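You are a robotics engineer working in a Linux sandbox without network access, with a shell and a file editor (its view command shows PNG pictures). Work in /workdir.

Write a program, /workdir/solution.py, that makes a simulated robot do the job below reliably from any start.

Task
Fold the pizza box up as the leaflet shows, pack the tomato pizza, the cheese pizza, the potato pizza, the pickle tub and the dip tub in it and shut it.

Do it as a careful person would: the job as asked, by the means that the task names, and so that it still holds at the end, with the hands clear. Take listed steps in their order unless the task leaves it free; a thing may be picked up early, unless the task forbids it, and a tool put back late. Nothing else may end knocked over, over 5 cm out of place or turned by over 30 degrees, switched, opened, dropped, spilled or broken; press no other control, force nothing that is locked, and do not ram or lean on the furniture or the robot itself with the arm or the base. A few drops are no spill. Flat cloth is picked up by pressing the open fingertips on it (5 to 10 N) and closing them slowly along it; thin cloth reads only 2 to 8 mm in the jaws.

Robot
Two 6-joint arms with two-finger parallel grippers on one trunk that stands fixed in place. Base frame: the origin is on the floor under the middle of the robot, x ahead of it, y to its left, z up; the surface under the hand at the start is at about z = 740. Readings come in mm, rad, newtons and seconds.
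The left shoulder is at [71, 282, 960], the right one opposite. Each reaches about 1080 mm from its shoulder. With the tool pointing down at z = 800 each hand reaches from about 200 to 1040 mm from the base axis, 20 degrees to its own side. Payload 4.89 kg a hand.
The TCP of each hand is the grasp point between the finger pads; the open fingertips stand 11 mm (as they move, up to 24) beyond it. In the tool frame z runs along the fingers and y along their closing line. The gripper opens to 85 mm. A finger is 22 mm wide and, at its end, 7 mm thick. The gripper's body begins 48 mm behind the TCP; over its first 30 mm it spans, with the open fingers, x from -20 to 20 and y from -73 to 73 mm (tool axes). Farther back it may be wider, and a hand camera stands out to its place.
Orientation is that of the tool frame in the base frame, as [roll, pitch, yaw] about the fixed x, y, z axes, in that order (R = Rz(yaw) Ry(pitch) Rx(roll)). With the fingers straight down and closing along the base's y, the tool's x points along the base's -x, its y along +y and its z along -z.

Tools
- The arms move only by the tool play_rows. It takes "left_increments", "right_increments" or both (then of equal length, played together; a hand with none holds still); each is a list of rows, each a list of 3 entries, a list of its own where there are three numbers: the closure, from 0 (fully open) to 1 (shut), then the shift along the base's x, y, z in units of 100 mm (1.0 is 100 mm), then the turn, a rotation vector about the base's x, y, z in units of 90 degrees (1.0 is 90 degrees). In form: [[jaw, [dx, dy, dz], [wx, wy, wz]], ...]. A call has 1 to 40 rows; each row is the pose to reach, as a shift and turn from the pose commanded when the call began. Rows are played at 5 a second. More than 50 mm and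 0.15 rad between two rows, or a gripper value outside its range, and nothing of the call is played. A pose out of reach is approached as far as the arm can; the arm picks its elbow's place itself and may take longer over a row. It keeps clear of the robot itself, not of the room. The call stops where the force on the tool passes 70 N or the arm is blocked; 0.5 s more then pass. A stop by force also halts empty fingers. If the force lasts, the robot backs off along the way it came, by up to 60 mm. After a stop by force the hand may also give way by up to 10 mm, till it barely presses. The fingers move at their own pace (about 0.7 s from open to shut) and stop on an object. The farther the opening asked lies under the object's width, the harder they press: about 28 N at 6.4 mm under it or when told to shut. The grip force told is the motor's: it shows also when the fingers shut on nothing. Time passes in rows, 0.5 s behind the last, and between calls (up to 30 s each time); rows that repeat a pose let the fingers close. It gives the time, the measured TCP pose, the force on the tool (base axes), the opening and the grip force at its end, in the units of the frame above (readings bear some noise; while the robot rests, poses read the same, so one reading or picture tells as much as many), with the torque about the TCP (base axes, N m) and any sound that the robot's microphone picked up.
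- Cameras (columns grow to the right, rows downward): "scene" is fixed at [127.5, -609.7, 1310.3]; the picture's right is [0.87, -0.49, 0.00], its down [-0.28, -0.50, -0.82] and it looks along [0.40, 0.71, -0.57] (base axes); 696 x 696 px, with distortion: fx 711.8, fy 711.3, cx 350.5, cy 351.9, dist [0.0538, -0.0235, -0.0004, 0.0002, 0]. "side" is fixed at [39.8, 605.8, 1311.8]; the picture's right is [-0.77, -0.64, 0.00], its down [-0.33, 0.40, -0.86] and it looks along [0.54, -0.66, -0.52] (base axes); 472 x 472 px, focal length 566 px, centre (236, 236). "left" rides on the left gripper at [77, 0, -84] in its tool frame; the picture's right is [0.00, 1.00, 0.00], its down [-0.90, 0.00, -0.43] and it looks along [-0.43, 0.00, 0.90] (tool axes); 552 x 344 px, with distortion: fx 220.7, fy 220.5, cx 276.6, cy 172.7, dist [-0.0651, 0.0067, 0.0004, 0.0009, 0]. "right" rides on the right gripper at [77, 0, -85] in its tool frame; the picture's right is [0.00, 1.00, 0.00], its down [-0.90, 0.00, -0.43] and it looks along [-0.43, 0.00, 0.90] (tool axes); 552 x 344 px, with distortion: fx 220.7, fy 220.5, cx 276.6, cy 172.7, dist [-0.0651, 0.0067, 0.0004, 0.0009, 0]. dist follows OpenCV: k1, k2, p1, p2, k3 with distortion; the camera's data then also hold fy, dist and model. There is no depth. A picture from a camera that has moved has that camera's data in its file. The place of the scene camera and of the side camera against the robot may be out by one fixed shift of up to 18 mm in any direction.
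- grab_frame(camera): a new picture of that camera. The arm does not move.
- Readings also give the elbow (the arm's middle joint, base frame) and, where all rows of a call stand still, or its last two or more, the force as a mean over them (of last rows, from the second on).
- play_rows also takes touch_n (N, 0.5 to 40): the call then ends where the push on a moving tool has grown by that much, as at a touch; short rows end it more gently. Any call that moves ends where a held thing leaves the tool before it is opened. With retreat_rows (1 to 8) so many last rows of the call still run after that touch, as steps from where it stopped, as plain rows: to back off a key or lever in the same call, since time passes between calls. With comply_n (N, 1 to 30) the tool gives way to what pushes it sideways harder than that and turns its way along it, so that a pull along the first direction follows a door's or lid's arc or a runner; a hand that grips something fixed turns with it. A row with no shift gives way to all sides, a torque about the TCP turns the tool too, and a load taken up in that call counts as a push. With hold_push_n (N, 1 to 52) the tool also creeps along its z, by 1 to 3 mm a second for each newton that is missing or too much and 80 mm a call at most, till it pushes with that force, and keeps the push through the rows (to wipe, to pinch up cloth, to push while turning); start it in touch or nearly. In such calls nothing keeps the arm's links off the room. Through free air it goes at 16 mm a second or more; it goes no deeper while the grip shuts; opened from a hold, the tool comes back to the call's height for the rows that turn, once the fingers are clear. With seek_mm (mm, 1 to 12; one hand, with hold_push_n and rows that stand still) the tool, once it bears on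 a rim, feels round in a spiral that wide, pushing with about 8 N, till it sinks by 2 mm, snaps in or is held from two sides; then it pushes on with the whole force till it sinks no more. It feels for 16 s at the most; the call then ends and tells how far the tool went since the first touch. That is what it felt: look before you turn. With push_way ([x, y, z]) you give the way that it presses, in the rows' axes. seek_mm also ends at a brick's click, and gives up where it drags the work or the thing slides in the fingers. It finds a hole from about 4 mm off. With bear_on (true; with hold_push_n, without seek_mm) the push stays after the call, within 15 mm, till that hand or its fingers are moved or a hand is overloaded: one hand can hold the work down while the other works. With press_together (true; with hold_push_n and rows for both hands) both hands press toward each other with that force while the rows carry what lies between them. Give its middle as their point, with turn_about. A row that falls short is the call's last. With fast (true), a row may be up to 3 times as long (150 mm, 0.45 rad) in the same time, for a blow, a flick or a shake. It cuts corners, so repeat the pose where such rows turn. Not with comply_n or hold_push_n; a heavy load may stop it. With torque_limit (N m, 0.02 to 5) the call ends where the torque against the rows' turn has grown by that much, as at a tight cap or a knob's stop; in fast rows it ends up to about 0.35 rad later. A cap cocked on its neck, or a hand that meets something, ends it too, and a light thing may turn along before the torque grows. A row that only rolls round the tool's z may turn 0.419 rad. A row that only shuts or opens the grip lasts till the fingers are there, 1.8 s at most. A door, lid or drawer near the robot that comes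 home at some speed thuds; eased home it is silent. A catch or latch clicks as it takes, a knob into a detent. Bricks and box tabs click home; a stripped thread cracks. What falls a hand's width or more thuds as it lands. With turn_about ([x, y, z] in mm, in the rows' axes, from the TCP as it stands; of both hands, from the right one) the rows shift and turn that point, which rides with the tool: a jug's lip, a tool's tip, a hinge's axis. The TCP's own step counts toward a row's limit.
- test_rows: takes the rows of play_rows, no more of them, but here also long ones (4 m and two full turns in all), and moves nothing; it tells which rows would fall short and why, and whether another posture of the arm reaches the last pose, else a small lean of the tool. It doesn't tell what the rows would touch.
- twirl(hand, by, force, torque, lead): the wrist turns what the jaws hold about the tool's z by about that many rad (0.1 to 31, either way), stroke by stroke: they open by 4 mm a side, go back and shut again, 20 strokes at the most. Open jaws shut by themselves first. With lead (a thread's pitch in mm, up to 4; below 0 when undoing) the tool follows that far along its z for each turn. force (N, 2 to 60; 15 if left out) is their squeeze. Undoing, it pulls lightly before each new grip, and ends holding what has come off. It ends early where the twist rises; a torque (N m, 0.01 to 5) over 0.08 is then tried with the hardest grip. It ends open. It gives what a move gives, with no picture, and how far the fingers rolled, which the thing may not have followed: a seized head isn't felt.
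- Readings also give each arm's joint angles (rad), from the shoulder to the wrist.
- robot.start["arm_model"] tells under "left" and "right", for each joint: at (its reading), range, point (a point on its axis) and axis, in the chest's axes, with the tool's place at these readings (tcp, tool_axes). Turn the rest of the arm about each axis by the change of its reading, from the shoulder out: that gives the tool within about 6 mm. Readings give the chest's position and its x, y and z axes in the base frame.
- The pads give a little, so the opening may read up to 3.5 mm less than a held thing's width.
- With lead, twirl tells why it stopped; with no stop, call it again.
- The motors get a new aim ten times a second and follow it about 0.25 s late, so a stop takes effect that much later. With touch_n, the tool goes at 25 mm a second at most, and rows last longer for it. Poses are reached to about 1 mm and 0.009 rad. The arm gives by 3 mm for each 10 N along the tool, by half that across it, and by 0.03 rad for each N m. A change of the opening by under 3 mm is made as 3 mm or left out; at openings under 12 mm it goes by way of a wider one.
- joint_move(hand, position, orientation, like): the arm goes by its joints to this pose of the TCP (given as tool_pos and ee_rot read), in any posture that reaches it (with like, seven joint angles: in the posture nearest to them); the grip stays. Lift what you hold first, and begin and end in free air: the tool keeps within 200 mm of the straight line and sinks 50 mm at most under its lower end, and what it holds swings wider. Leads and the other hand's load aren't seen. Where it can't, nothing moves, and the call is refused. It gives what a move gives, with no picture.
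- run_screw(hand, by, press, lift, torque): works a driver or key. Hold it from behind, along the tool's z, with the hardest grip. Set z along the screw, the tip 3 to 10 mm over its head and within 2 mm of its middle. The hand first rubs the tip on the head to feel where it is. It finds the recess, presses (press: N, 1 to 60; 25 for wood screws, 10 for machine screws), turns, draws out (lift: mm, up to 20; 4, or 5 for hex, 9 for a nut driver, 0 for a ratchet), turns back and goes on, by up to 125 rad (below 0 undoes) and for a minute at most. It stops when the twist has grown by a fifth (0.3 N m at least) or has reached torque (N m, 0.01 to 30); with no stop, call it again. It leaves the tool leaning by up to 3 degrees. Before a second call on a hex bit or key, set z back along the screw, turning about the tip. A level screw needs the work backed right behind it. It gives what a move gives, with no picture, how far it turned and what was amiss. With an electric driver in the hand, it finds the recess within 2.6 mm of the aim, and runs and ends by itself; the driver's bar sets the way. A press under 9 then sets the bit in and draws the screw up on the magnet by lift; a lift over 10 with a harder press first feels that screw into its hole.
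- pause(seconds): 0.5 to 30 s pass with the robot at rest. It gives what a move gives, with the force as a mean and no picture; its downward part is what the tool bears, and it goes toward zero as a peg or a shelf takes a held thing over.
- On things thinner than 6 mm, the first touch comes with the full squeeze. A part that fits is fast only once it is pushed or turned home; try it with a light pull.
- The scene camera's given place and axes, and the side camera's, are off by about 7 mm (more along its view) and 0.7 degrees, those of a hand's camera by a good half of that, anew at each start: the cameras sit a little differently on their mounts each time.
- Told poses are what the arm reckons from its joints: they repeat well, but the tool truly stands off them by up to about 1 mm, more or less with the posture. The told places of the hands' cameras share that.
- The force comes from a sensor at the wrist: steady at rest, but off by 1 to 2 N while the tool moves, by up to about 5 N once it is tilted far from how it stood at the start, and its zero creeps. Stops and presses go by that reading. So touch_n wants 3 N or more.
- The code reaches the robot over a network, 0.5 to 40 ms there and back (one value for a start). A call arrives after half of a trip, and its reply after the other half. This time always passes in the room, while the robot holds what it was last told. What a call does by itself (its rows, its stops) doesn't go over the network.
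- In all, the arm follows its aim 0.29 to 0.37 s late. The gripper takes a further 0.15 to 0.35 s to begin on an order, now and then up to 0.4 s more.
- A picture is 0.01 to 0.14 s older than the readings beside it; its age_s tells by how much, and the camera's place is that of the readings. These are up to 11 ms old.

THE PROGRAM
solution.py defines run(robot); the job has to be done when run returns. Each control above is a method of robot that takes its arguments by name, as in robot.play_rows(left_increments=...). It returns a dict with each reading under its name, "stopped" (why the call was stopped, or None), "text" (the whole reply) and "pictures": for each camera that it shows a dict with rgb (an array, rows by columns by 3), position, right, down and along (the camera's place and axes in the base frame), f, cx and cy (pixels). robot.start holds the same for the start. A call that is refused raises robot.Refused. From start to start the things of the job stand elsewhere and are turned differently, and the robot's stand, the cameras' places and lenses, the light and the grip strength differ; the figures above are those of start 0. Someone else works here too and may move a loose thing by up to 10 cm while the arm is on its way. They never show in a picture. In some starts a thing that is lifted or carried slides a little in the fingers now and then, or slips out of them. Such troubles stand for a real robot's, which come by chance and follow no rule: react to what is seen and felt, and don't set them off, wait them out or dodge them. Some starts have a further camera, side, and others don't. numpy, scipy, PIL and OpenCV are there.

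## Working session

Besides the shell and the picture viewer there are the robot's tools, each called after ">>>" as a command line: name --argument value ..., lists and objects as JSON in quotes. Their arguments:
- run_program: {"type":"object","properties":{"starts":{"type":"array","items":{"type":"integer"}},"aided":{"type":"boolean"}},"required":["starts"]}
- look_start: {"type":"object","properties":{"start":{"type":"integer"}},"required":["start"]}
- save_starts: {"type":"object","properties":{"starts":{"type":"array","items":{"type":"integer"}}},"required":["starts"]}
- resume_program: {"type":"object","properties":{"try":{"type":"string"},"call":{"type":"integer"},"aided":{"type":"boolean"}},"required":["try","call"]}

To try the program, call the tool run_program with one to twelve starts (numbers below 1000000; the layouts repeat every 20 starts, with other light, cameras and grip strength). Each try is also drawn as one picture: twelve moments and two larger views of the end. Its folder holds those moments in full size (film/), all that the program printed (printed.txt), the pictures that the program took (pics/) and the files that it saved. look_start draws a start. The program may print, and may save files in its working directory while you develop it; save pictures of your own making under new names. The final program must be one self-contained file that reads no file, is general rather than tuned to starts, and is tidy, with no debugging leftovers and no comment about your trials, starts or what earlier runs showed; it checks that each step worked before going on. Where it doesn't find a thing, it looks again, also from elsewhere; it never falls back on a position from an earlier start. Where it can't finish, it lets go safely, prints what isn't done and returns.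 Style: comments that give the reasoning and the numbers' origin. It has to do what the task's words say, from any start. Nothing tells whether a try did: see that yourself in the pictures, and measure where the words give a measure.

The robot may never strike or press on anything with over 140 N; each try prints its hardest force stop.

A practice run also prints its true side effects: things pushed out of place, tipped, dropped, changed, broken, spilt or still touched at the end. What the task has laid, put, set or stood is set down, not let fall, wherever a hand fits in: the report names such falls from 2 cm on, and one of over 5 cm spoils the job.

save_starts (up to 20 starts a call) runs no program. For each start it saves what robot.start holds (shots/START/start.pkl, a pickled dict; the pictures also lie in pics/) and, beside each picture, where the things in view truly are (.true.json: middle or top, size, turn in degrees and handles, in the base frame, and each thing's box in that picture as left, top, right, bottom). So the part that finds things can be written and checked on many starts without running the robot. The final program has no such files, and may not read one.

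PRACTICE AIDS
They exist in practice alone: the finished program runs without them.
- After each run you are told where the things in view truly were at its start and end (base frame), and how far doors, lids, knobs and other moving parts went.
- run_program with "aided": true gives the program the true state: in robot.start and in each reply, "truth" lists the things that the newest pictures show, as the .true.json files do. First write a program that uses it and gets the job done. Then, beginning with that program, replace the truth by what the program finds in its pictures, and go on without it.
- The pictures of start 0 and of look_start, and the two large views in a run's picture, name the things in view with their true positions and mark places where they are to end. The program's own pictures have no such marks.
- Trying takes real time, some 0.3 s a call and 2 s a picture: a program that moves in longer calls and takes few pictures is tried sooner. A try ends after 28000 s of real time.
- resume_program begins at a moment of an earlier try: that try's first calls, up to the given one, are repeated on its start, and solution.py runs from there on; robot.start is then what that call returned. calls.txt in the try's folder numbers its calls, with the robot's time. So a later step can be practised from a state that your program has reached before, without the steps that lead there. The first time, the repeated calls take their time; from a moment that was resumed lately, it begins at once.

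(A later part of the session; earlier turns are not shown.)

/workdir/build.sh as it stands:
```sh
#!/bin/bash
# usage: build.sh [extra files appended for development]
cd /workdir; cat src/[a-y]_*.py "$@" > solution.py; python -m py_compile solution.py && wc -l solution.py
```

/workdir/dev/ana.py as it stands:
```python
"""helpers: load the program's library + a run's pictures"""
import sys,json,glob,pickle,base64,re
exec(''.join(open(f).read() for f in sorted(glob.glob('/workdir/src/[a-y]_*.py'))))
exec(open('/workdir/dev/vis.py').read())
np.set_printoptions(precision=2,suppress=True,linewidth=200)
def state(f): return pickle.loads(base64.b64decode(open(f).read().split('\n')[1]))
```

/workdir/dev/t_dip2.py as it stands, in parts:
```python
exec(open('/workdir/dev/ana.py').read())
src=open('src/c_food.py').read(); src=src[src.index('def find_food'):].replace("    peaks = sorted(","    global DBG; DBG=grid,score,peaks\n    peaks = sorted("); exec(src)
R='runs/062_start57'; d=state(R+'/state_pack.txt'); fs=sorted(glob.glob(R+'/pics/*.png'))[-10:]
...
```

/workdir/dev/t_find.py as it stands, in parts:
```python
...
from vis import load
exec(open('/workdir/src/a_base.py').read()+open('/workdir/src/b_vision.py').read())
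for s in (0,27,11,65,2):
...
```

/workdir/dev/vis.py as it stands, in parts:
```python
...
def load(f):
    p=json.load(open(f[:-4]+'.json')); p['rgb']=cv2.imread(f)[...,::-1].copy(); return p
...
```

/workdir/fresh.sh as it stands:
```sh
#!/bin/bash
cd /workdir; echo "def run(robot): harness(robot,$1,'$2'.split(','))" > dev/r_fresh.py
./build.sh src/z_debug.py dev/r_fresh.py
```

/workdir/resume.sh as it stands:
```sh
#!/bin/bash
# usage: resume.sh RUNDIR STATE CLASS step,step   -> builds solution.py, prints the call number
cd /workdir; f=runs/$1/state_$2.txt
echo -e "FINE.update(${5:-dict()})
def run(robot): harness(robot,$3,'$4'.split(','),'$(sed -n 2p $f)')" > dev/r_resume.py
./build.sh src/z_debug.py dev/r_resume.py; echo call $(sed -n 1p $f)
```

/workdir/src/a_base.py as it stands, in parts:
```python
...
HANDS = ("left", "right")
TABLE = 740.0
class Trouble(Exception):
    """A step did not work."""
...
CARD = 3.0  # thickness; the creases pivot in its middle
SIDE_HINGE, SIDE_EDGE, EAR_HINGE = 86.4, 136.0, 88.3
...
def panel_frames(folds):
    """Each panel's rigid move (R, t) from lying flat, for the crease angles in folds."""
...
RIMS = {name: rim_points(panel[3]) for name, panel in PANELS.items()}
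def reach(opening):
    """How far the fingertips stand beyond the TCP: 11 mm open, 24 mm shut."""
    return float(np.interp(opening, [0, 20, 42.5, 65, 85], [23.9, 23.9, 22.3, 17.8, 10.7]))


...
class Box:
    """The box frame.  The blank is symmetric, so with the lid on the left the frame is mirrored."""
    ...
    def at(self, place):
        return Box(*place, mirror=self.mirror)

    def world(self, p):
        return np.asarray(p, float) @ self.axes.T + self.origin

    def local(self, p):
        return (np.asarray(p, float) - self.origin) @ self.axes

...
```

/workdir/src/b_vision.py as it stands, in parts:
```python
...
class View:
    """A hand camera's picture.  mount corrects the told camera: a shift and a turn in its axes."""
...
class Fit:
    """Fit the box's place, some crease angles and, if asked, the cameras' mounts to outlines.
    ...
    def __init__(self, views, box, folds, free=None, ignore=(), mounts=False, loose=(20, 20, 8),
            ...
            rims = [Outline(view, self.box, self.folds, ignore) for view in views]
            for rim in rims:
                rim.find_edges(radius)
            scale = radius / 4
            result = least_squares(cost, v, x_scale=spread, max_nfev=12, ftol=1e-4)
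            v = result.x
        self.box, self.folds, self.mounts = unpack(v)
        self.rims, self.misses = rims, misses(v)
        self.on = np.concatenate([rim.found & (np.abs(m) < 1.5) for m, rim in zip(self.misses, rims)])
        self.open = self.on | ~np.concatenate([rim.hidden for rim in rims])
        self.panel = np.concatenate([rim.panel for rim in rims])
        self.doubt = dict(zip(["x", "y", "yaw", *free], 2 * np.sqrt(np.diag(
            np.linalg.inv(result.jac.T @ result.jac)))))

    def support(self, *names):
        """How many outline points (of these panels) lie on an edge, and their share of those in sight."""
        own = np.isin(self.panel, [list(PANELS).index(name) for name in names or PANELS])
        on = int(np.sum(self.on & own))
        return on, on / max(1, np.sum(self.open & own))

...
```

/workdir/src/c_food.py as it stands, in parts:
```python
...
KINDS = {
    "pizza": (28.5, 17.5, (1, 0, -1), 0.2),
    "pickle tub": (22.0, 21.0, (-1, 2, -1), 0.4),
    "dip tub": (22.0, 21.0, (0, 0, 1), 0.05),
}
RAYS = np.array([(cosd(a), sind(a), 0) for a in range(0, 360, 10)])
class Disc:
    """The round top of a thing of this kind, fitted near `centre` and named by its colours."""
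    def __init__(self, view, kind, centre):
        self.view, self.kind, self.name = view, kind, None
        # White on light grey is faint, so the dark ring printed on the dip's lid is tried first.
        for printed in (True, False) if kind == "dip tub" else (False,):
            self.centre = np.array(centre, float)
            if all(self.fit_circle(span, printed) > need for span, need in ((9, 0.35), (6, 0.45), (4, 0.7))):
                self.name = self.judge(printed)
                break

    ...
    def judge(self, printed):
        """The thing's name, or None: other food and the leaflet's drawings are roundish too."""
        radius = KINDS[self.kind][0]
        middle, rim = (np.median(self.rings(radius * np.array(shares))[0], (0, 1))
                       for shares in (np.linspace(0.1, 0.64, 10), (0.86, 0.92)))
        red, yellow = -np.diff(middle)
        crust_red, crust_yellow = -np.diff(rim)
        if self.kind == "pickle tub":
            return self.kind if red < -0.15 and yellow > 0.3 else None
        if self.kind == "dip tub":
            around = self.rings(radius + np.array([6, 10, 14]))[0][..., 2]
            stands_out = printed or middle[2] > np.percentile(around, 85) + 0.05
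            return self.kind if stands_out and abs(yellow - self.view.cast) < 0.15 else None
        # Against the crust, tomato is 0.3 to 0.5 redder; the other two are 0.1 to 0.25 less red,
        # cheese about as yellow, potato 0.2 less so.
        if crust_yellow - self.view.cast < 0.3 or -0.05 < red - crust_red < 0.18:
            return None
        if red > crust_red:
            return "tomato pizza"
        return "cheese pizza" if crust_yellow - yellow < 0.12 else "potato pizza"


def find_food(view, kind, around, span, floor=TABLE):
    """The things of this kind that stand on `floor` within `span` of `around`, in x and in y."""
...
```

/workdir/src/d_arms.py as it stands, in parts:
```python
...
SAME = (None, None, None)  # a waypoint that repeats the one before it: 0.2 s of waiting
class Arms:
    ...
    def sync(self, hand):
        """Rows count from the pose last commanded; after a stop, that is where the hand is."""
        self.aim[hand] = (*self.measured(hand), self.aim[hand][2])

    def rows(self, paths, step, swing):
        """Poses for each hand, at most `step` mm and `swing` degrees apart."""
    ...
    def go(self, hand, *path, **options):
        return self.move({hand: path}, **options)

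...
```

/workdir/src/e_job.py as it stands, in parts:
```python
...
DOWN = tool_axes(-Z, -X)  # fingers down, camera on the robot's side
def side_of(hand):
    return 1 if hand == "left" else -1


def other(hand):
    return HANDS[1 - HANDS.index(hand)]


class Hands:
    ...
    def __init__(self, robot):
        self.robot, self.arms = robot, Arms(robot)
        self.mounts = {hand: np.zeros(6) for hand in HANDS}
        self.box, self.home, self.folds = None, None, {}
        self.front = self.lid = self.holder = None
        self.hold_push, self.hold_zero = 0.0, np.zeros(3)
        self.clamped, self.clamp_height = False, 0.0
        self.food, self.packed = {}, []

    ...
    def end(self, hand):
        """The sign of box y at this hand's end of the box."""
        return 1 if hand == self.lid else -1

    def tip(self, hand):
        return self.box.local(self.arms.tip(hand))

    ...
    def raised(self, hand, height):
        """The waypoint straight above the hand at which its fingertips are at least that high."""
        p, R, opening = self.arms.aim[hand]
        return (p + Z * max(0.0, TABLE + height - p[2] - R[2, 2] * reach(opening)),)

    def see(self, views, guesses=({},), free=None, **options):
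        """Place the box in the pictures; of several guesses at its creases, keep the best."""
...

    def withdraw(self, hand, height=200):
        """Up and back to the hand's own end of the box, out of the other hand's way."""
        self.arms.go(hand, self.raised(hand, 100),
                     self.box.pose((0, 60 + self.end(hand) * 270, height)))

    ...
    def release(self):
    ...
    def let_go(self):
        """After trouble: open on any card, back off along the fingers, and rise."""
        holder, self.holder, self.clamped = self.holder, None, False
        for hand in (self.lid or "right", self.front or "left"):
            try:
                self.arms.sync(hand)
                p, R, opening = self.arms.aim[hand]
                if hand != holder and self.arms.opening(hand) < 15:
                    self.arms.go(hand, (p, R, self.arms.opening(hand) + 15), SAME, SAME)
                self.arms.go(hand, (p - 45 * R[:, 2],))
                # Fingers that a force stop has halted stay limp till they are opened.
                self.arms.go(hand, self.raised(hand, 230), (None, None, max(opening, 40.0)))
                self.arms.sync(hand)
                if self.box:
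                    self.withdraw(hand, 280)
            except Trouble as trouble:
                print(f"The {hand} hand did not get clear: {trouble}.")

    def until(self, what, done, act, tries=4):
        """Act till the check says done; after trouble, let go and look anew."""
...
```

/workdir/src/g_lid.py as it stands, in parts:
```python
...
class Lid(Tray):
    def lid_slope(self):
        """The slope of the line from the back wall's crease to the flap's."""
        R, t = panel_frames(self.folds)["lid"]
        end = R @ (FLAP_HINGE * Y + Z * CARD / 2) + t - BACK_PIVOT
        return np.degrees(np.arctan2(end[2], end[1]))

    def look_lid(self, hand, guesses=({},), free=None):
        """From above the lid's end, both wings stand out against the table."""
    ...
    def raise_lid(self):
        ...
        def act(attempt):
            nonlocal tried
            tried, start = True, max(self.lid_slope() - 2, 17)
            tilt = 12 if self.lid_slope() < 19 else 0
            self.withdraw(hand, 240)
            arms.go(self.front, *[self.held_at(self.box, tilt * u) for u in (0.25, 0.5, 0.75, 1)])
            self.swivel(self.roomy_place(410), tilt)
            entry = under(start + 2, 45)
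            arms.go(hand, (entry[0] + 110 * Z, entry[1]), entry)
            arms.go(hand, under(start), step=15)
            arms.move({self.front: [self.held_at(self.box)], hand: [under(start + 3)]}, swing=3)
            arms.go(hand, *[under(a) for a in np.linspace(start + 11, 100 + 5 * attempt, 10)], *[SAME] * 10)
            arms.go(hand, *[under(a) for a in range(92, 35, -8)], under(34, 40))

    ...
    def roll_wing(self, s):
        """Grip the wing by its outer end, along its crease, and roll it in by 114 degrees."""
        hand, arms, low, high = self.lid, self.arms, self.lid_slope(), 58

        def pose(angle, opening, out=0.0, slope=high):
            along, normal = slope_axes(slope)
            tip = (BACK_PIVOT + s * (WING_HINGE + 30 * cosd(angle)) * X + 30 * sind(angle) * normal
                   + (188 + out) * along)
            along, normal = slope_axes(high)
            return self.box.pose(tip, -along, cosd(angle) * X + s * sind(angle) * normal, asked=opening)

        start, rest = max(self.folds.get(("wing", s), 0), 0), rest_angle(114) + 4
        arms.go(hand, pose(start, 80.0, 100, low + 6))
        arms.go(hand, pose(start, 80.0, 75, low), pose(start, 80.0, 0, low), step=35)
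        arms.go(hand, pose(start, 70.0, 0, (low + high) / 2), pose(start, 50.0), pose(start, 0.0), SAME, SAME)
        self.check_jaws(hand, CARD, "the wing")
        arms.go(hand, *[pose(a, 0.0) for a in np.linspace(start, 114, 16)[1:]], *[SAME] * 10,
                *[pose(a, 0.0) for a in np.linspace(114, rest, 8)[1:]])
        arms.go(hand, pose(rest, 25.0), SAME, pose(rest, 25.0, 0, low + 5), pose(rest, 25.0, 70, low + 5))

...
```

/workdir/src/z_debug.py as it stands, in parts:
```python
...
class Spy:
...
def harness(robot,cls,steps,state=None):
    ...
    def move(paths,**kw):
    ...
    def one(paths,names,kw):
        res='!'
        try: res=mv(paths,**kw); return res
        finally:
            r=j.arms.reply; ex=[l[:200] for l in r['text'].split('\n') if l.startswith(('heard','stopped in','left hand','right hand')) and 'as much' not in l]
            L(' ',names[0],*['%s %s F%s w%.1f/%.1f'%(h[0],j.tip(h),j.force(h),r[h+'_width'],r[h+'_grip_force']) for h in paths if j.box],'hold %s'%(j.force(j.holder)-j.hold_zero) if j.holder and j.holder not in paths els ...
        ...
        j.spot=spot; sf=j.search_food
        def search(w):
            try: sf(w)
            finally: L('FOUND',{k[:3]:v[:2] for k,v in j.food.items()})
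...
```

View /workdir/runs/062_start7/film.png

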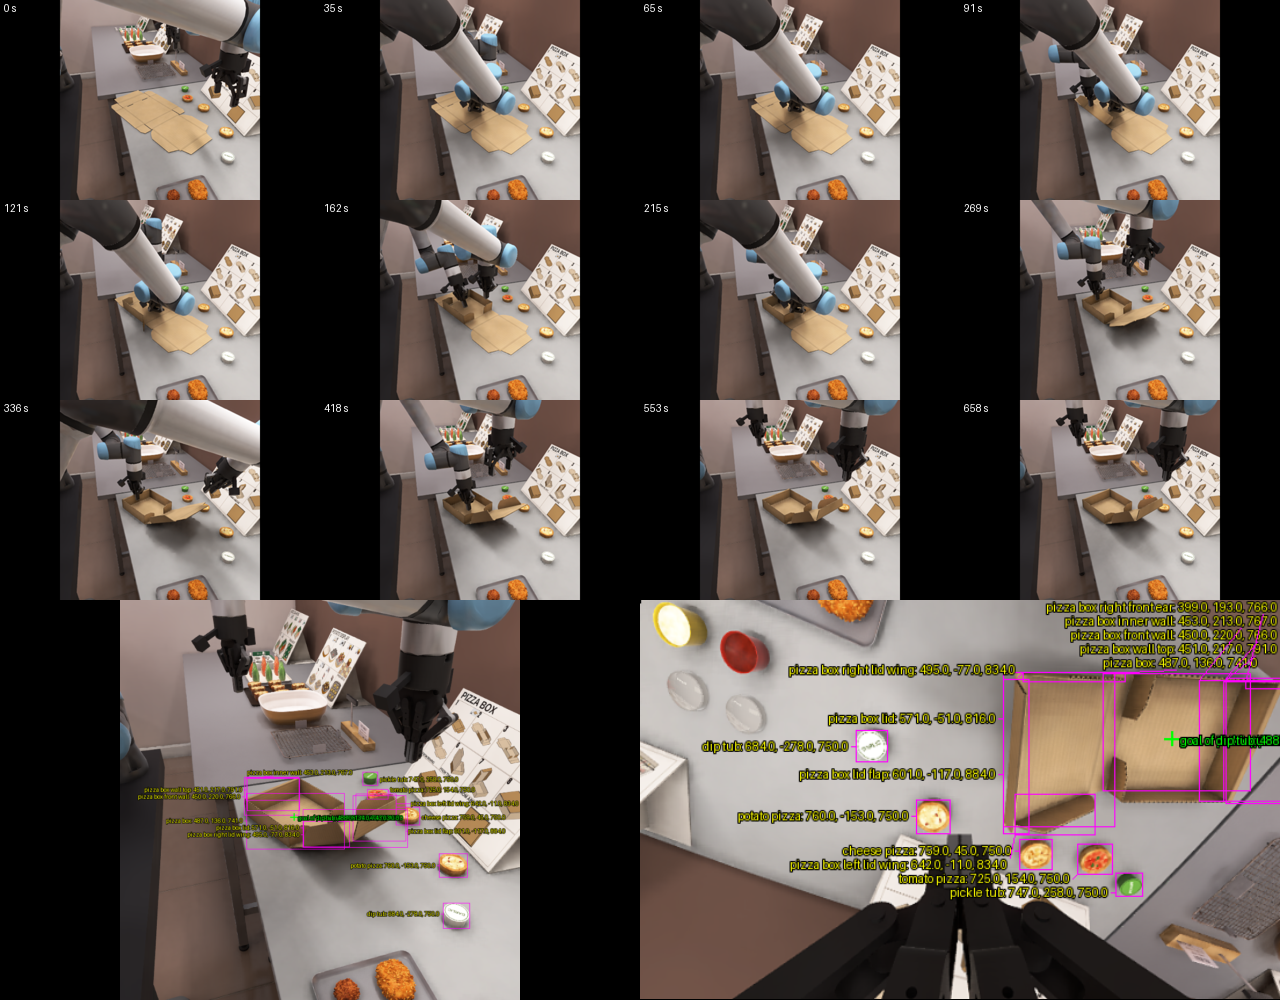

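```bash
cd /workdir; cp -r src dev/keep/src_066; python - <<'E'
import re
def sub(f,a,b):
    s=open(f).read(); assert s.count(a)==1,(f,a,s.count(a)); open(f,'w').write(s.replace(a,b))
g='src/g_lid.py'
sub(g,'tilt = 12 if self.lid_slope() < 19 else 0','tilt = 17 if self.lid_slope() < 19 else 0  # the lid sags by 6 degrees')
sub(g,'''        arms.go(hand, pose(start, 80.0, 75, low), pose(start, 80.0, 0, low), step=35)
        arms.go(hand, pose(start, 70.0, 0, (low + high) / 2), pose(start, 50.0), pose(start, 0.0), SAME, SAME)''',
'''        # Open fingers are 13 mm shorter than shut ones, so they go in that much deeper.
        arms.go(hand, pose(start, 80.0, 75, low), pose(start, 80.0, -20, low), step=35)
        arms.go(hand, pose(start, 70.0, -14, (low + high) / 2), pose(start, 50.0), pose(start, 0.0), SAME, SAME)''')
b='src/b_vision.py'
sub(b,'rim.found & (np.abs(m) < 1.5) for m, rim in zip(self.misses, rims)])','rim.found & (np.abs(m) < 0.6 * radii[-1])\n                                  for m, rim in zip(self.misses, rims)])')
c='src/c_food.py'
sub(c,'[:30]','[:120]')
sub(c,'''        self.view, self.kind, self.name = view, kind, None
''','''        self.view, self.kind, self.name, self.pallor = view, kind, None, 0.0
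''')
sub(c,'''        if red > crust_red:
            return "tomato pizza"
        return "cheese pizza" if crust_yellow - yellow < 0.12 else "potato pizza"''','''        self.pallor = crust_yellow - yellow
        return "tomato pizza" if red > crust_red else "pale pizza"''')
sub(c,'''        # Against the crust, tomato is 0.3 to 0.5 redder; the other two are 0.1 to 0.25 less red,
        # cheese about as yellow, potato 0.2 less so.''','''        # Against the crust, tomato is 0.3 to 0.5 redder; the other two are 0.1 to 0.25 less red.
        # Cheese is about as yellow as the crust, potato 0.2 paler.''')
e='src/e_job.py'
sub(e,'''    def withdraw(self, hand, height=200):
        """Up and back to the hand's own end of the box, out of the other hand's way."""
        self.arms.go(hand, self.raised(hand, 100),
                     self.box.pose((0, 60 + self.end(hand) * 270, height)))''','''    def withdraw(self, hand, height=200, opening=0.0):
        """Up and back to the hand's own end of the box, out of the other hand's way."""
        self.arms.go(hand, self.raised(hand, 100),
                     self.box.pose((0, 60 + self.end(hand) * 270, height), asked=opening))''')
sub(e,'''                self.arms.go(hand, self.raised(hand, 230), (None, None, max(opening, 40.0)))
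                self.arms.sync(hand)
                if self.box:
                    self.withdraw(hand, 280)''','''                self.arms.go(hand, self.raised(hand, 230), (None, None, 85.0))
                self.arms.sync(hand)
                if self.box:
                    self.withdraw(hand, 280, 85.0)''')
sub(e,"self.food, self.packed = {}, []","self.food, self.packed, self.load = {}, [], None")
E
cat > src/h_pack.py <<'E'

# ------------------------------------------------------------------ packing

# name: kind, place in the box, and the side of the hand's camera (the jaws close across that way).
# In this order and layout, 3 mm or more stay between things, fingers, walls and the lid's wings.
FOOD = {
    "tomato pizza": ("pizza", (0, 48), -Y),
    "cheese pizza": ("pizza", (-43, 3), X),
    "potato pizza": ("pizza", (43, 3), X),
    "pickle tub": ("pickle tub", (-34, -51), -Y),
    "dip tub": ("dip tub", (33, -51), -Y),
}
# What a Disc can tell apart; of the two pale pizzas, the paler is the potato one.
LOOKS = {"tomato pizza": ["tomato pizza"], "pale pizza": ["cheese pizza", "potato pizza"],
         "pickle tub": ["pickle tub"], "dip tub": ["dip tub"]}
# kind: width, the fingertips' height on it, and the opening that grips it.  A pizza weighs 1 N and
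# gives like a sponge: 9 mm under its width it is held with 3 N, well under the 7 N that dent it.
GRIPS = {"pizza": (58.0, 5.0, 49.3), "pickle tub": (44.0, 8.0, 41.0), "dip tub": (44.0, 8.0, 41.0)}
# The food lies between the blank and the leaflet.  x, and the y of the left and the right hand.
LOOKOUTS = ((670, 200, -160), (670, 30, -340), (520, 230, -130), (520, 30, -340), (380, 200, -200))


def apart(a, b):
    return np.linalg.norm(a[:2] - b[:2])


def clearance(pose, points, load=None):
    """The least distance from the points to the upright gripper, or to the room above its parts.

    load is the width and grip height of what it holds.
    """
    position, R, opening = pose
    x, y, z = ((points - position) @ R).T
    height = reach(opening) - z
    # From and to along tool x, half width, and height over the fingertips: fingers, their links,
    # knuckles, body and camera.
    parts = [(-11, 11, opening / 2 + 13, 0), (-20, 20, opening / 2 + 22, 37), (-20, 20, 73, 48),
             (-57, 38, 45, 85), (38, 112, 20, 96)]
    if load:
        parts.append((-load[0] / 2, load[0] / 2, load[0] / 2, -load[1]))
    gaps = [np.maximum([np.maximum(x0 - x, x - x1), np.abs(y) - half, low - height], 0)
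            for x0, x1, half, low in parts]
    return np.linalg.norm(gaps, axis=1).min()


class Packing(Lid):
    def obstacles(self, but):
        """Points on the rims of the box's panels and of all food but that."""
        points = [self.box.world((RIMS[name][1] + Z * CARD / 2) @ R.T + t)
                  for name, (R, t) in panel_frames(self.folds).items() if name != "base"]
        points += [place * [1, 1, 0] + Z * (TABLE + 23) + RAYS * GRIPS[FOOD[name][0]][0] / 2
                   for name, place in self.food.items() if name != but]
        return np.concatenate(points)

    def in_box(self, place):
        return np.all(np.abs(self.box.local(place)[:2]) < SIDE_HINGE)

    def park(self, hand):
        """High up at the hand's own side, out of the other's way."""
        spot = np.array([500, side_of(hand) * 420, TABLE + 290])
        if np.linalg.norm(self.arms.aim[hand][0] - spot) > 10:
            self.arms.go(hand, self.raised(hand, 230), (spot, DOWN, 85.0))

    def search_food(self):
        """Look over the table from more and more places till all that is not packed has been seen."""
        views, seen = [], []
        for x, *sides in LOOKOUTS:
            self.arms.move({hand: [self.raised(hand, 250), (np.array([x, y, TABLE + 290]), DOWN, 85.0)]
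                            for hand, y in zip(HANDS, sides)})
            for view in map(self.view, HANDS):
                views.append(view)
                seen += [disc for kind in KINDS for disc in find_food(view, kind, (x + 50, 0), 500)]
            self.food = {**{name: self.food[name] for name in self.packed}, **self.name_food(views, seen)}
            if len(self.food) == len(FOOD):
                return

    def name_food(self, views, seen):
        """The places of the things that are not packed yet.

        Only what two views put in the same place, at the height of its kind, counts: that rules
        out the drawings on the leaflet.
        """
        found = {}
        for look, names in LOOKS.items():
            names = [name for name in names if name not in self.packed]
            taken, groups = [self.food[name] for name in self.packed], []
            for disc in seen:
                if disc.name == look and all(apart(disc.centre, place) > 15 for place in taken):
                    again = [Disc(view, disc.kind, disc.centre) for view in views]
                    group = [twin for twin in again if twin.name == look and apart(twin.centre, disc.centre) < 9]
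                    if len(group) > 1:
                        groups.append(group)
                        taken.append(disc.centre)
            groups = sorted(groups, key=len, reverse=True)[:len(names)]
            groups.sort(key=lambda group: np.median([disc.pallor for disc in group]))
            found.update({name: np.median([disc.centre for disc in group], 0) for name, group in zip(names, groups)})
        return found

    def spot(self, view, name):
        """Find the thing close to where it was; someone may have moved it by up to 100 mm."""
        place = self.food[name]
        discs = [disc for disc in find_food(view, FOOD[name][0], place, 125, TABLE + CARD * self.in_box(place))
                 if all(apart(disc.centre, self.food[another]) > 15 for another in self.food if another != name)]
        return min(discs, key=lambda disc: apart(disc.centre, place), default=None)

    def grasp_frame(self, name, opening):
        """A frame under the thing whose x is the camera's side, turned no more than there is need to.

        Unturned, the camera is on the robot's side and the fingers keep clear of the leaflet.
        """
        place, points = self.food[name], self.obstacles(name)
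        height = GRIPS[FOOD[name][0]][1] + CARD * self.in_box(place)
        frames = [Box(*place[:2], 180 + way * angle, mirror=False) for angle in range(0, 106, 15) for way in (1, -1)]
        room = [min(6.0, clearance(frame.pose((0, 0, height), opening=opening), points)) for frame in frames]
        if max(room) < 1:
            raise Trouble(f"there is no room for the fingers round the {name}")
        return frames[np.argmax(room)]

    def approach(self, hand, name, opening):
        """Come down over the thing in two stages, and start anew whenever it is seen elsewhere."""
        level = 230
        for _ in range(8):
            frame = self.grasp_frame(name, opening)
            if level == 230:
                self.arms.go(hand, self.raised(hand, level), frame.pose((0, 0, level), opening=opening))
                level = 110
            self.arms.go(hand, frame.pose((0, 0, level), opening=opening))
            disc = self.spot(self.view(hand), name)
            if disc is None:
                raise Trouble(f"the {name} is no longer there")
            shift, self.food[name] = apart(disc.centre, self.food[name]), disc.centre
            if shift > (12 if level == 110 else 4):
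                level = 230
            elif level == 110:
                level = 45
            else:
                return frame.at([*disc.centre[:2], frame.place[2]])
        raise Trouble(f"the {name} does not stay put")

    def pick(self, hand, name):
        arms, (width, height, grip) = self.arms, GRIPS[FOOD[name][0]]
        inside = self.in_box(self.food[name])
        opening = width + (8 if inside else 14)
        frame = self.approach(hand, name, opening)
        arms.go(hand, frame.pose((0, 0, 32), opening=width, asked=opening))
        if arms.go(hand, frame.pose((0, 0, height + CARD * inside), opening=width, asked=opening), step=4, touch_n=4):
            raise Trouble(f"a finger met something beside the {name}")
        arms.go(hand, (None, None, grip))  # in one row, since small steps of the jaws overshoot
        if not self.holds(hand):
            arms.go(hand, (None, None, opening))
            raise Trouble(f"the {name} is not in the jaws")
        self.load = hand, name, frame

    def holds(self, hand):
        return self.arms.reply[hand + "_grip_force"] > 0.6 and self.arms.opening(hand) > 30

    def move_load(self, *path, **options):
        """Move the food.  Soft food can end a call as lost while still held; the grip force tells."""
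        hand, name, _ = self.load
        for pose in path:
            for _ in range(3):
                ended = self.arms.go(hand, pose, **options)
                if not self.holds(hand):
                    self.load = None
                    raise Trouble(f"the {name} slipped out")
                if ended != "lost":
                    break

    def load_pose(self, frame, spot, z, camera=X):
        width, _, grip = GRIPS[FOOD[self.load[1]][0]]
        return frame.pose((*spot, z), camera=camera, opening=width, asked=grip)

    def carry(self, slot, camera):
        """To above its place in the box: round the lid, and as low as is safe, so that no fall is deep."""
        hand, name, frame = self.load
        width, height, _ = GRIPS[FOOD[name][0]]
        x, y, _ = self.box.local(frame.origin)
        via = (x, y) if self.in_box(frame.origin) else (np.sign(x) * 165, np.clip(y, -60, 40))
        points = self.obstacles(name)
        for level in range(72, 240, 20):
            path = [self.load_pose(frame, (0, 0), level), self.load_pose(self.box, via, level),
                    self.load_pose(self.box, slot, level, camera)]
            if all(clearance(pose, points, (width, height)) > 10 for pose in self.arms.rows({hand: path}, 15, 10)[hand]
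                   if pose[0][2] >= path[0][0][2] - 1):
                break
        self.move_load(self.load_pose(frame, (0, 0), height + 12), step=6)
        self.move_load(*path, step=28)
        # From so close, the card's cut edges blur the outline; it only tells a shift of 5 mm or more.
        count, share = Fit([self.view(hand)], self.box, self.folds, loose=(0.01,) * 3, radii=(9,)).support()
        if count < 35 or share < 0.6:
            self.move_load(self.load_pose(self.box, slot, 200, camera), step=28)
            self.see([self.view(hand)])

    def set_down(self, frame, spot, camera):
        hand, name, _ = self.load
        width, height, _ = GRIPS[FOOD[name][0]]
        place = frame.world((*spot, 0))
        height += CARD * self.in_box(place)
        high = self.tip(hand)[2]
        self.move_load(*[self.load_pose(frame, spot, z, camera) for z in ((high, 72) if high > 76 else ())], step=28)
        self.move_load(self.load_pose(frame, spot, height, camera), step=5, touch_n=4)
        if self.tip(hand)[2] > height + 14:  # higher than it can have slid down in the jaws
            raise Trouble(f"the {name} met something on its way down")
        self.arms.go(hand, (None, None, width + 7))
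        self.load, self.food[name] = None, place
        self.arms.go(hand, (self.arms.aim[hand][0] + 22 * Z,),
                     frame.pose((*spot, 110), camera=camera, opening=width + 7), step=22)

    def let_go(self):
        """Food that is still in the jaws is first put back where it was taken from."""
        try:
            if self.load:
                hand, _, frame = self.load
                self.arms.sync(hand)
                self.move_load(self.raised(hand, 210), self.load_pose(frame, (0, 0), 210), step=28)
                self.set_down(frame, (0, 0), X)
        except Trouble as trouble:
            print(f"While putting food back: {trouble}.")
        if self.load:
            self.arms.go(self.load[0], (None, None, 75.0))
            self.load = None
        super().let_go()

    def pack_one(self, name):
        _, slot, camera = FOOD[name]

        def placed():
            return name in self.food and apart(self.box.local(self.food[name]), np.array(slot)) < 6

        def act(attempt):
            if attempt:
                self.look_lid(self.front)
            if attempt or name not in self.food:
                self.search_food()
            if name not in self.food:
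                raise Trouble(f"the {name} was not found")
            if not placed():
                hand = "left" if self.food[name][1] > 0 else "right"
                self.park(other(hand))
                self.pick(hand, name)
                self.carry(slot, camera)
                self.set_down(self.box, slot, camera)
                disc = self.spot(self.view(hand), name)
                if disc is None:
                    raise Trouble(f"the {name} is not seen in its place")
                self.food[name] = disc.centre
            if placed():
                self.packed.append(name)

        self.until(f"pack the {name}", lambda: name in self.packed, act)

    def pack(self):
        self.release()
        self.look_lid(self.front)
        for name in FOOD:
            self.pack_one(name)
E
python - <<'E'
f='/workdir/src/z_debug.py'; s=open(f).read()
s=s.replace("def search(w):\n            try: sf(w)","def search():\n            try: sf()")
open(f,'w').write(s)
E
cat > dev/t_name.py <<'E'
exec(open('/workdir/dev/ana.py').read())
import time
for R in sys.argv[1:]:
    R='runs/'+R; d=state(R+'/state_pack.txt'); fs=sorted(glob.glob(R+'/pics/*.png'))
    j=Packing.__new__(Packing); j.food={}; j.packed=[]
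    views=[];seen=[]; t=time.time()
    for f in fs:
        p=load(f); h=f.split('_')[-1][:-4]
        if h not in HANDS or abs(p['position'][2]-(TABLE+290+84))>5 or '/000' in f: continue
        if any(np.linalg.norm(v.told-p['position'])<5 for v in views): break
        v=View(p,h,d['mounts'][h]); views.append(v); seen+=[x for k in KINDS for x in find_food(v,k,(p['position'][0]+127,0),500)]
        if len(views)%2==0:
            fd=j.name_food(views,seen)
            if len(fd)==5: break
    T={t['name']:np.array(t['centre']) for f in glob.glob('shots/%d/pics/*.true.json'%(int(R.split('start')[1])))+glob.glob('shots/%d/*.true.json'%(int(R.split('start')[1]))) for t in (lambda a:a['things'] if isinstance(a,dict) else a)(json.load(open(f)))}
    pal={n[:3]:np.round([x.pallor for x in seen if x.name=='pale pizza' and apart(x.centre,fd[n])<10],2) for n in fd if n[:3] in('che','pot')}
    print(R,len(views),'%.1fs'%(time.time()-t),{n[:3]:round(apart(fd[n],T[n]),1) if n in T else '?' for n in fd},pal)
E
ls shots/7 shots/7/pics; python dev/t_name.py 062_start20 062_start22 062_start29 062_start35 062_start57 062_start7 060_start6
```

```text
shots/7:
pics
start.pkl

shots/7/pics:
000_left.json
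000_left.png
000_left.true.json
000_right.json
000_right.png
000_right.true.json
000_scene.json
000_scene.png
000_scene.true.json
000_side.json
000_side.png
000_side.true.jsonTraceback (most recent call last):
  File "/workdir/dev/t_name.py", line 15, in <module>
    T={t['name']:np.array(t['centre']) for f in glob.glob('shots/%d/pics/*.true.json'%(int(R.split('start')[1])))+glob.glob('shots/%d/*.true.json'%(int(R.split('start')[1]))) for t in (lambda a:a['things'] if isinstance(a,dict) else a)(json.load(open(f)))}
                          ~^^^^^^^^^^
KeyError: 'centre'
```

```bash
cd /workdir; python -c "
import json; d=json.load(open('shots/7/pics/000_scene.true.json')); print(type(d), list(d)[:5] if isinstance(d,dict) else ''); L=d['things'] if isinstance(d,dict) else d
print([t for t in L if 'centre' not in t][:1],[t for t in L if 'tomato' in t['name']])" | cut -c1-700
sed -i "s/(json.load(open(f)))}/(json.load(open(f))) if 'centre' in t}/" dev/t_name.py;  python dev/t_name.py 062_start20 062_start22 062_start29 062_start35 062_start57 062_start7 060_start6
```

```text
<class 'dict'> ['time_s', 'things']
[{'name': 'pizza box inside', 'top': [487.0, 133.0, 743.0], 'size': [146.0, 146.0], 'yaw': -156.0}] [{'name': 'tomato pizza', 'centre': [719.0, 156.0, 750.0], 'size': [58.0, 58.0, 20.0], 'yaw': 158.0, 'tilt': 0, 'foot_top_z': [740.0, 760.0], 'box': [426, 329, 463, 357]}]
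runs/062_start20 2 6.5s {'tom': np.float64(0.9), 'che': np.float64(0.6), 'pot': np.float64(1.0), 'pic': np.float64(0.9), 'dip': np.float64(2.1)} {'che': array([-0.03, -0.01], dtype=float32), 'pot': array([0.08, 0.08], dtype=float32)}
runs/062_start22 4 12.9s {'tom': np.float64(1.1), 'che': np.float64(0.5), 'pot': np.float64(0.4), 'pic': np.float64(0.3), 'dip': np.float64(0.6)} {'che': array([-0.05, -0.05, -0.1 ], dtype=float32), 'pot': array([0.11, 0.12, 0.1 , 0.13], dtype=float32)}
runs/062_start29 2 5.6s {'tom': np.float64(0.2), 'che': np.float64(1.0), 'pot': np.float64(2.0), 'pic': np.float64(1.7), 'dip': np.float64(1.2)} {'che': array([-0.07, -0.08], dtype=float32), 'pot': array([0.14, 0.13], dtype=float32)}
runs/062_start35 2 5.2s {'tom': np.float64(1.9), 'che': np.float64(0.8), 'pot': np.float64(1.6), 'pic': np.float64(0.8), 'dip': np.float64(1.0)} {'che': array([-0.06, -0.05], dtype=float32), 'pot': array([0.14, 0.12], dtype=float32)}
runs/062_start57 4 9.9s {'tom': np.float64(0.9), 'che': np.float64(0.8), 'pot': np.float64(0.7), 'pic': np.float64(0.8), 'dip': np.float64(0.2)} {'che': array([ 0.03, -0.01,  0.04, -0.  ], dtype=float32), 'pot': array([0.24, 0.21, 0.29, 0.19], dtype=float32)}
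runs/062_start7 4 11.2s {'tom': np.float64(2.9), 'che': np.float64(2.1), 'pot': np.float64(1.1), 'pic': np.float64(1.7), 'dip': np.float64(1.1)} {'che': array([-0.04, -0.01,  0.  ,  0.05], dtype=float32), 'pot': array([0.11, 0.22, 0.14, 0.23], dtype=float32)}
runs/060_start6 4 11.2s {'tom': np.float64(3.1), 'che': np.float64(2.2), 'pot': np.float64(1.3), 'pic': np.float64(1.0), 'dip': np.float64(1.5)} {'che': array([-0.02, -0.04, -0.05, -0.01], dtype=float32), 'pot': array([0.12, 0.21, 0.05, 0.16], dtype=float32)}
```

```bash
cd /workdir; python -c "
import json; d=json.load(open('shots/7/pics/000_scene.true.json'))
for t in d['things']:
    if 'centre' not in t or t['name']=='pizza box': print(t)" | cut -c1-300; ./fresh.sh Closing survey,fold_sides,fold_ears,fold_front,raise_lid,fold_wings,fold_flap,pack,shut; ./resume.sh 062_start7 pack Closing pack,shut
```

```text
{'name': 'pizza box', 'centre': [486.0, 135.0, 741.0], 'size': [173.0, 183.0, 3.0], 'yaw': -156.0, 'tilt': 0, 'foot_top_z': [740.0, 743.0], 'box': [220, 336, 389, 433]}
{'name': 'pizza box inside', 'top': [487.0, 133.0, 743.0], 'size': [146.0, 146.0], 'yaw': -156.0}
1751 solution.py
1752 solution.py
call 218
```

>>> resume_program --try "062_start7" --call 218 --aided true

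```text
start 7: the program ran to its end; ended at 799 s after 200 calls; force stops 0; side effects: none; picture: runs/067_start7/film.png
truly, at the start (base frame, mm): pizza box middle [486.0, 135.0, 741.0], turned -156.0 degrees; tomato pizza middle [719.0, 156.0, 750.0], turned 158.0 degrees; pizza box inside top [487.0, 133.0, 743.0], turned -156.0 degrees; cheese pizza middle [759.0, 45.0, 750.0], turned 160.0 degrees; potato pizza middle [760.0, -153.0, 750.0], turned 118.0 degrees; pickle tub middle [747.0, 258.0, 750.0], turned -144.0 degrees; dip tub middle [684.0, -278.0, 750.0], turned 135.0 degrees; pizza box lid flap middle [620.0, -171.0, 741.0], turned to 0.0 degrees (shut 90.0, open 0.0); pizza box left front ear middle [540.0, 287.0, 741.0], turned to -0.0 degrees (shut 90.0, open 0.0); pizza box lid middle [577.0, -73.0, 741.0], turned to 0.0 degrees (shut 90.0, open 0.0); pizza box left side middle [588.0, 180.0, 741.0], turned to 0.0 degrees (shut 90.0, open 0.0); small croquette middle [520.0, -365.0, 759.0], turned -90.0 degrees; pizza box left lid wing middle [671.0, -36.0, 741.0], turned to 0.0 degrees (shut 90.0, open 0.0); pizza box right lid wing middle [486.0, -117.0, 741.0], turned to 0.0 degrees (shut 90.0, open 0.0); sauce tub middle [632.0, -470.0, 755.0], turned -90.0 degrees; chicken bite middle [442.0, -360.0, 758.0], turned -90.0 degrees
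truly, at the end (base frame, mm): pizza box middle [487.0, 136.0, 741.0], turned -156.0 degrees; tomato pizza middle [505.0, 93.0, 753.0], turned 94.0 degrees; pizza box inside top [488.0, 134.0, 743.0], turned -156.0 degrees; cheese pizza middle [524.0, 153.0, 753.0], turned -175.0 degrees; potato pizza middle [445.0, 114.0, 753.0], turned 149.0 degrees; pickle tub middle [493.0, 196.0, 753.0], turned 156.0 degrees; dip tub middle [755.0, 196.0, 750.0], turned 131.0 degrees; pizza box lid flap middle [601.0, -117.0, 883.0], turned to 57.0 degrees (shut 90.0, open 0.0); pizza box lid middle [571.0, -51.0, 816.0], turned to 0.5 degrees (shut 90.0, open 0.0); pizza box left lid wing middle [642.0, -11.0, 833.0], turned to 94.4 degrees (shut 90.0, open 0.0); pizza box right lid wing middle [495.0, -77.0, 833.0], turned to 94.4 degrees (shut 90.0, open 0.0); pizza box wall top middle [451.0, 217.0, 791.0], turned to 87.3 degrees (shut 90.0, open 0.0); pizza box front wall middle [449.0, 220.0, 766.0], turned to 89.4 degrees (shut 90.0, open 0.0); pizza box inner wall middle [452.0, 213.0, 767.0], turned to 91.8 degrees (shut 90.0, open 0.0); pizza box right front ear middle [398.0, 193.0, 766.0], turned to 89.6 degrees (shut 90.0, open 0.0); pizza box left front ear middle [503.0, 240.0, 766.0], turned to 89.6 degrees (shut 90.0, open 0.0)
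truly, parts that move: pizza box lid flap turns from 90 (shut) to 0 (open) degrees: 0 at the start, -1.3 to 57.1 on the way, 57 at the end; pizza box left front ear turns from 90 (shut) to 0 (open) degrees: -0 at the start, -70.8 to 93.1 on the way, 89.6 at the end; pizza box lid turns from 90 (shut) to 0 (open) degrees: 0 at the start, -1.3 to 11.6 on the way, 0.5 at the end; pizza box left side turns from 90 (shut) to 0 (open) degrees: 0 at the start, 0 to 158.4 on the way, 90.3 at the end; pizza box left lid wing turns from 90 (shut) to 0 (open) degrees: 0 at the start, 0 to 172 on the way, 94.4 at the end; pizza box right lid wing turns from 90 (shut) to 0 (open) degrees: 0 at the start, 0 to 172 on the way, 94.4 at the end; pizza box front wall turns from 90 (shut) to 0 (open) degrees: -0 at the start, -0 to 90.6 on the way, 89.4 at the end; pizza box wall top turns from 90 (shut) to 0 (open) degrees: -0 at the start, -0 to 97.7 on the way, 87.3 at the end
While trying to pack the potato pizza: the potato pizza slipped out.
While trying to pack the dip tub: the dip tub slipped out.
While trying to pack the dip tub: the dip tub was not found.
While trying to pack the dip tub: the dip tub was not found.
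While trying to pack the dip tub: the dip tub was not found.
FAILED in pack could not pack the dip tub
```

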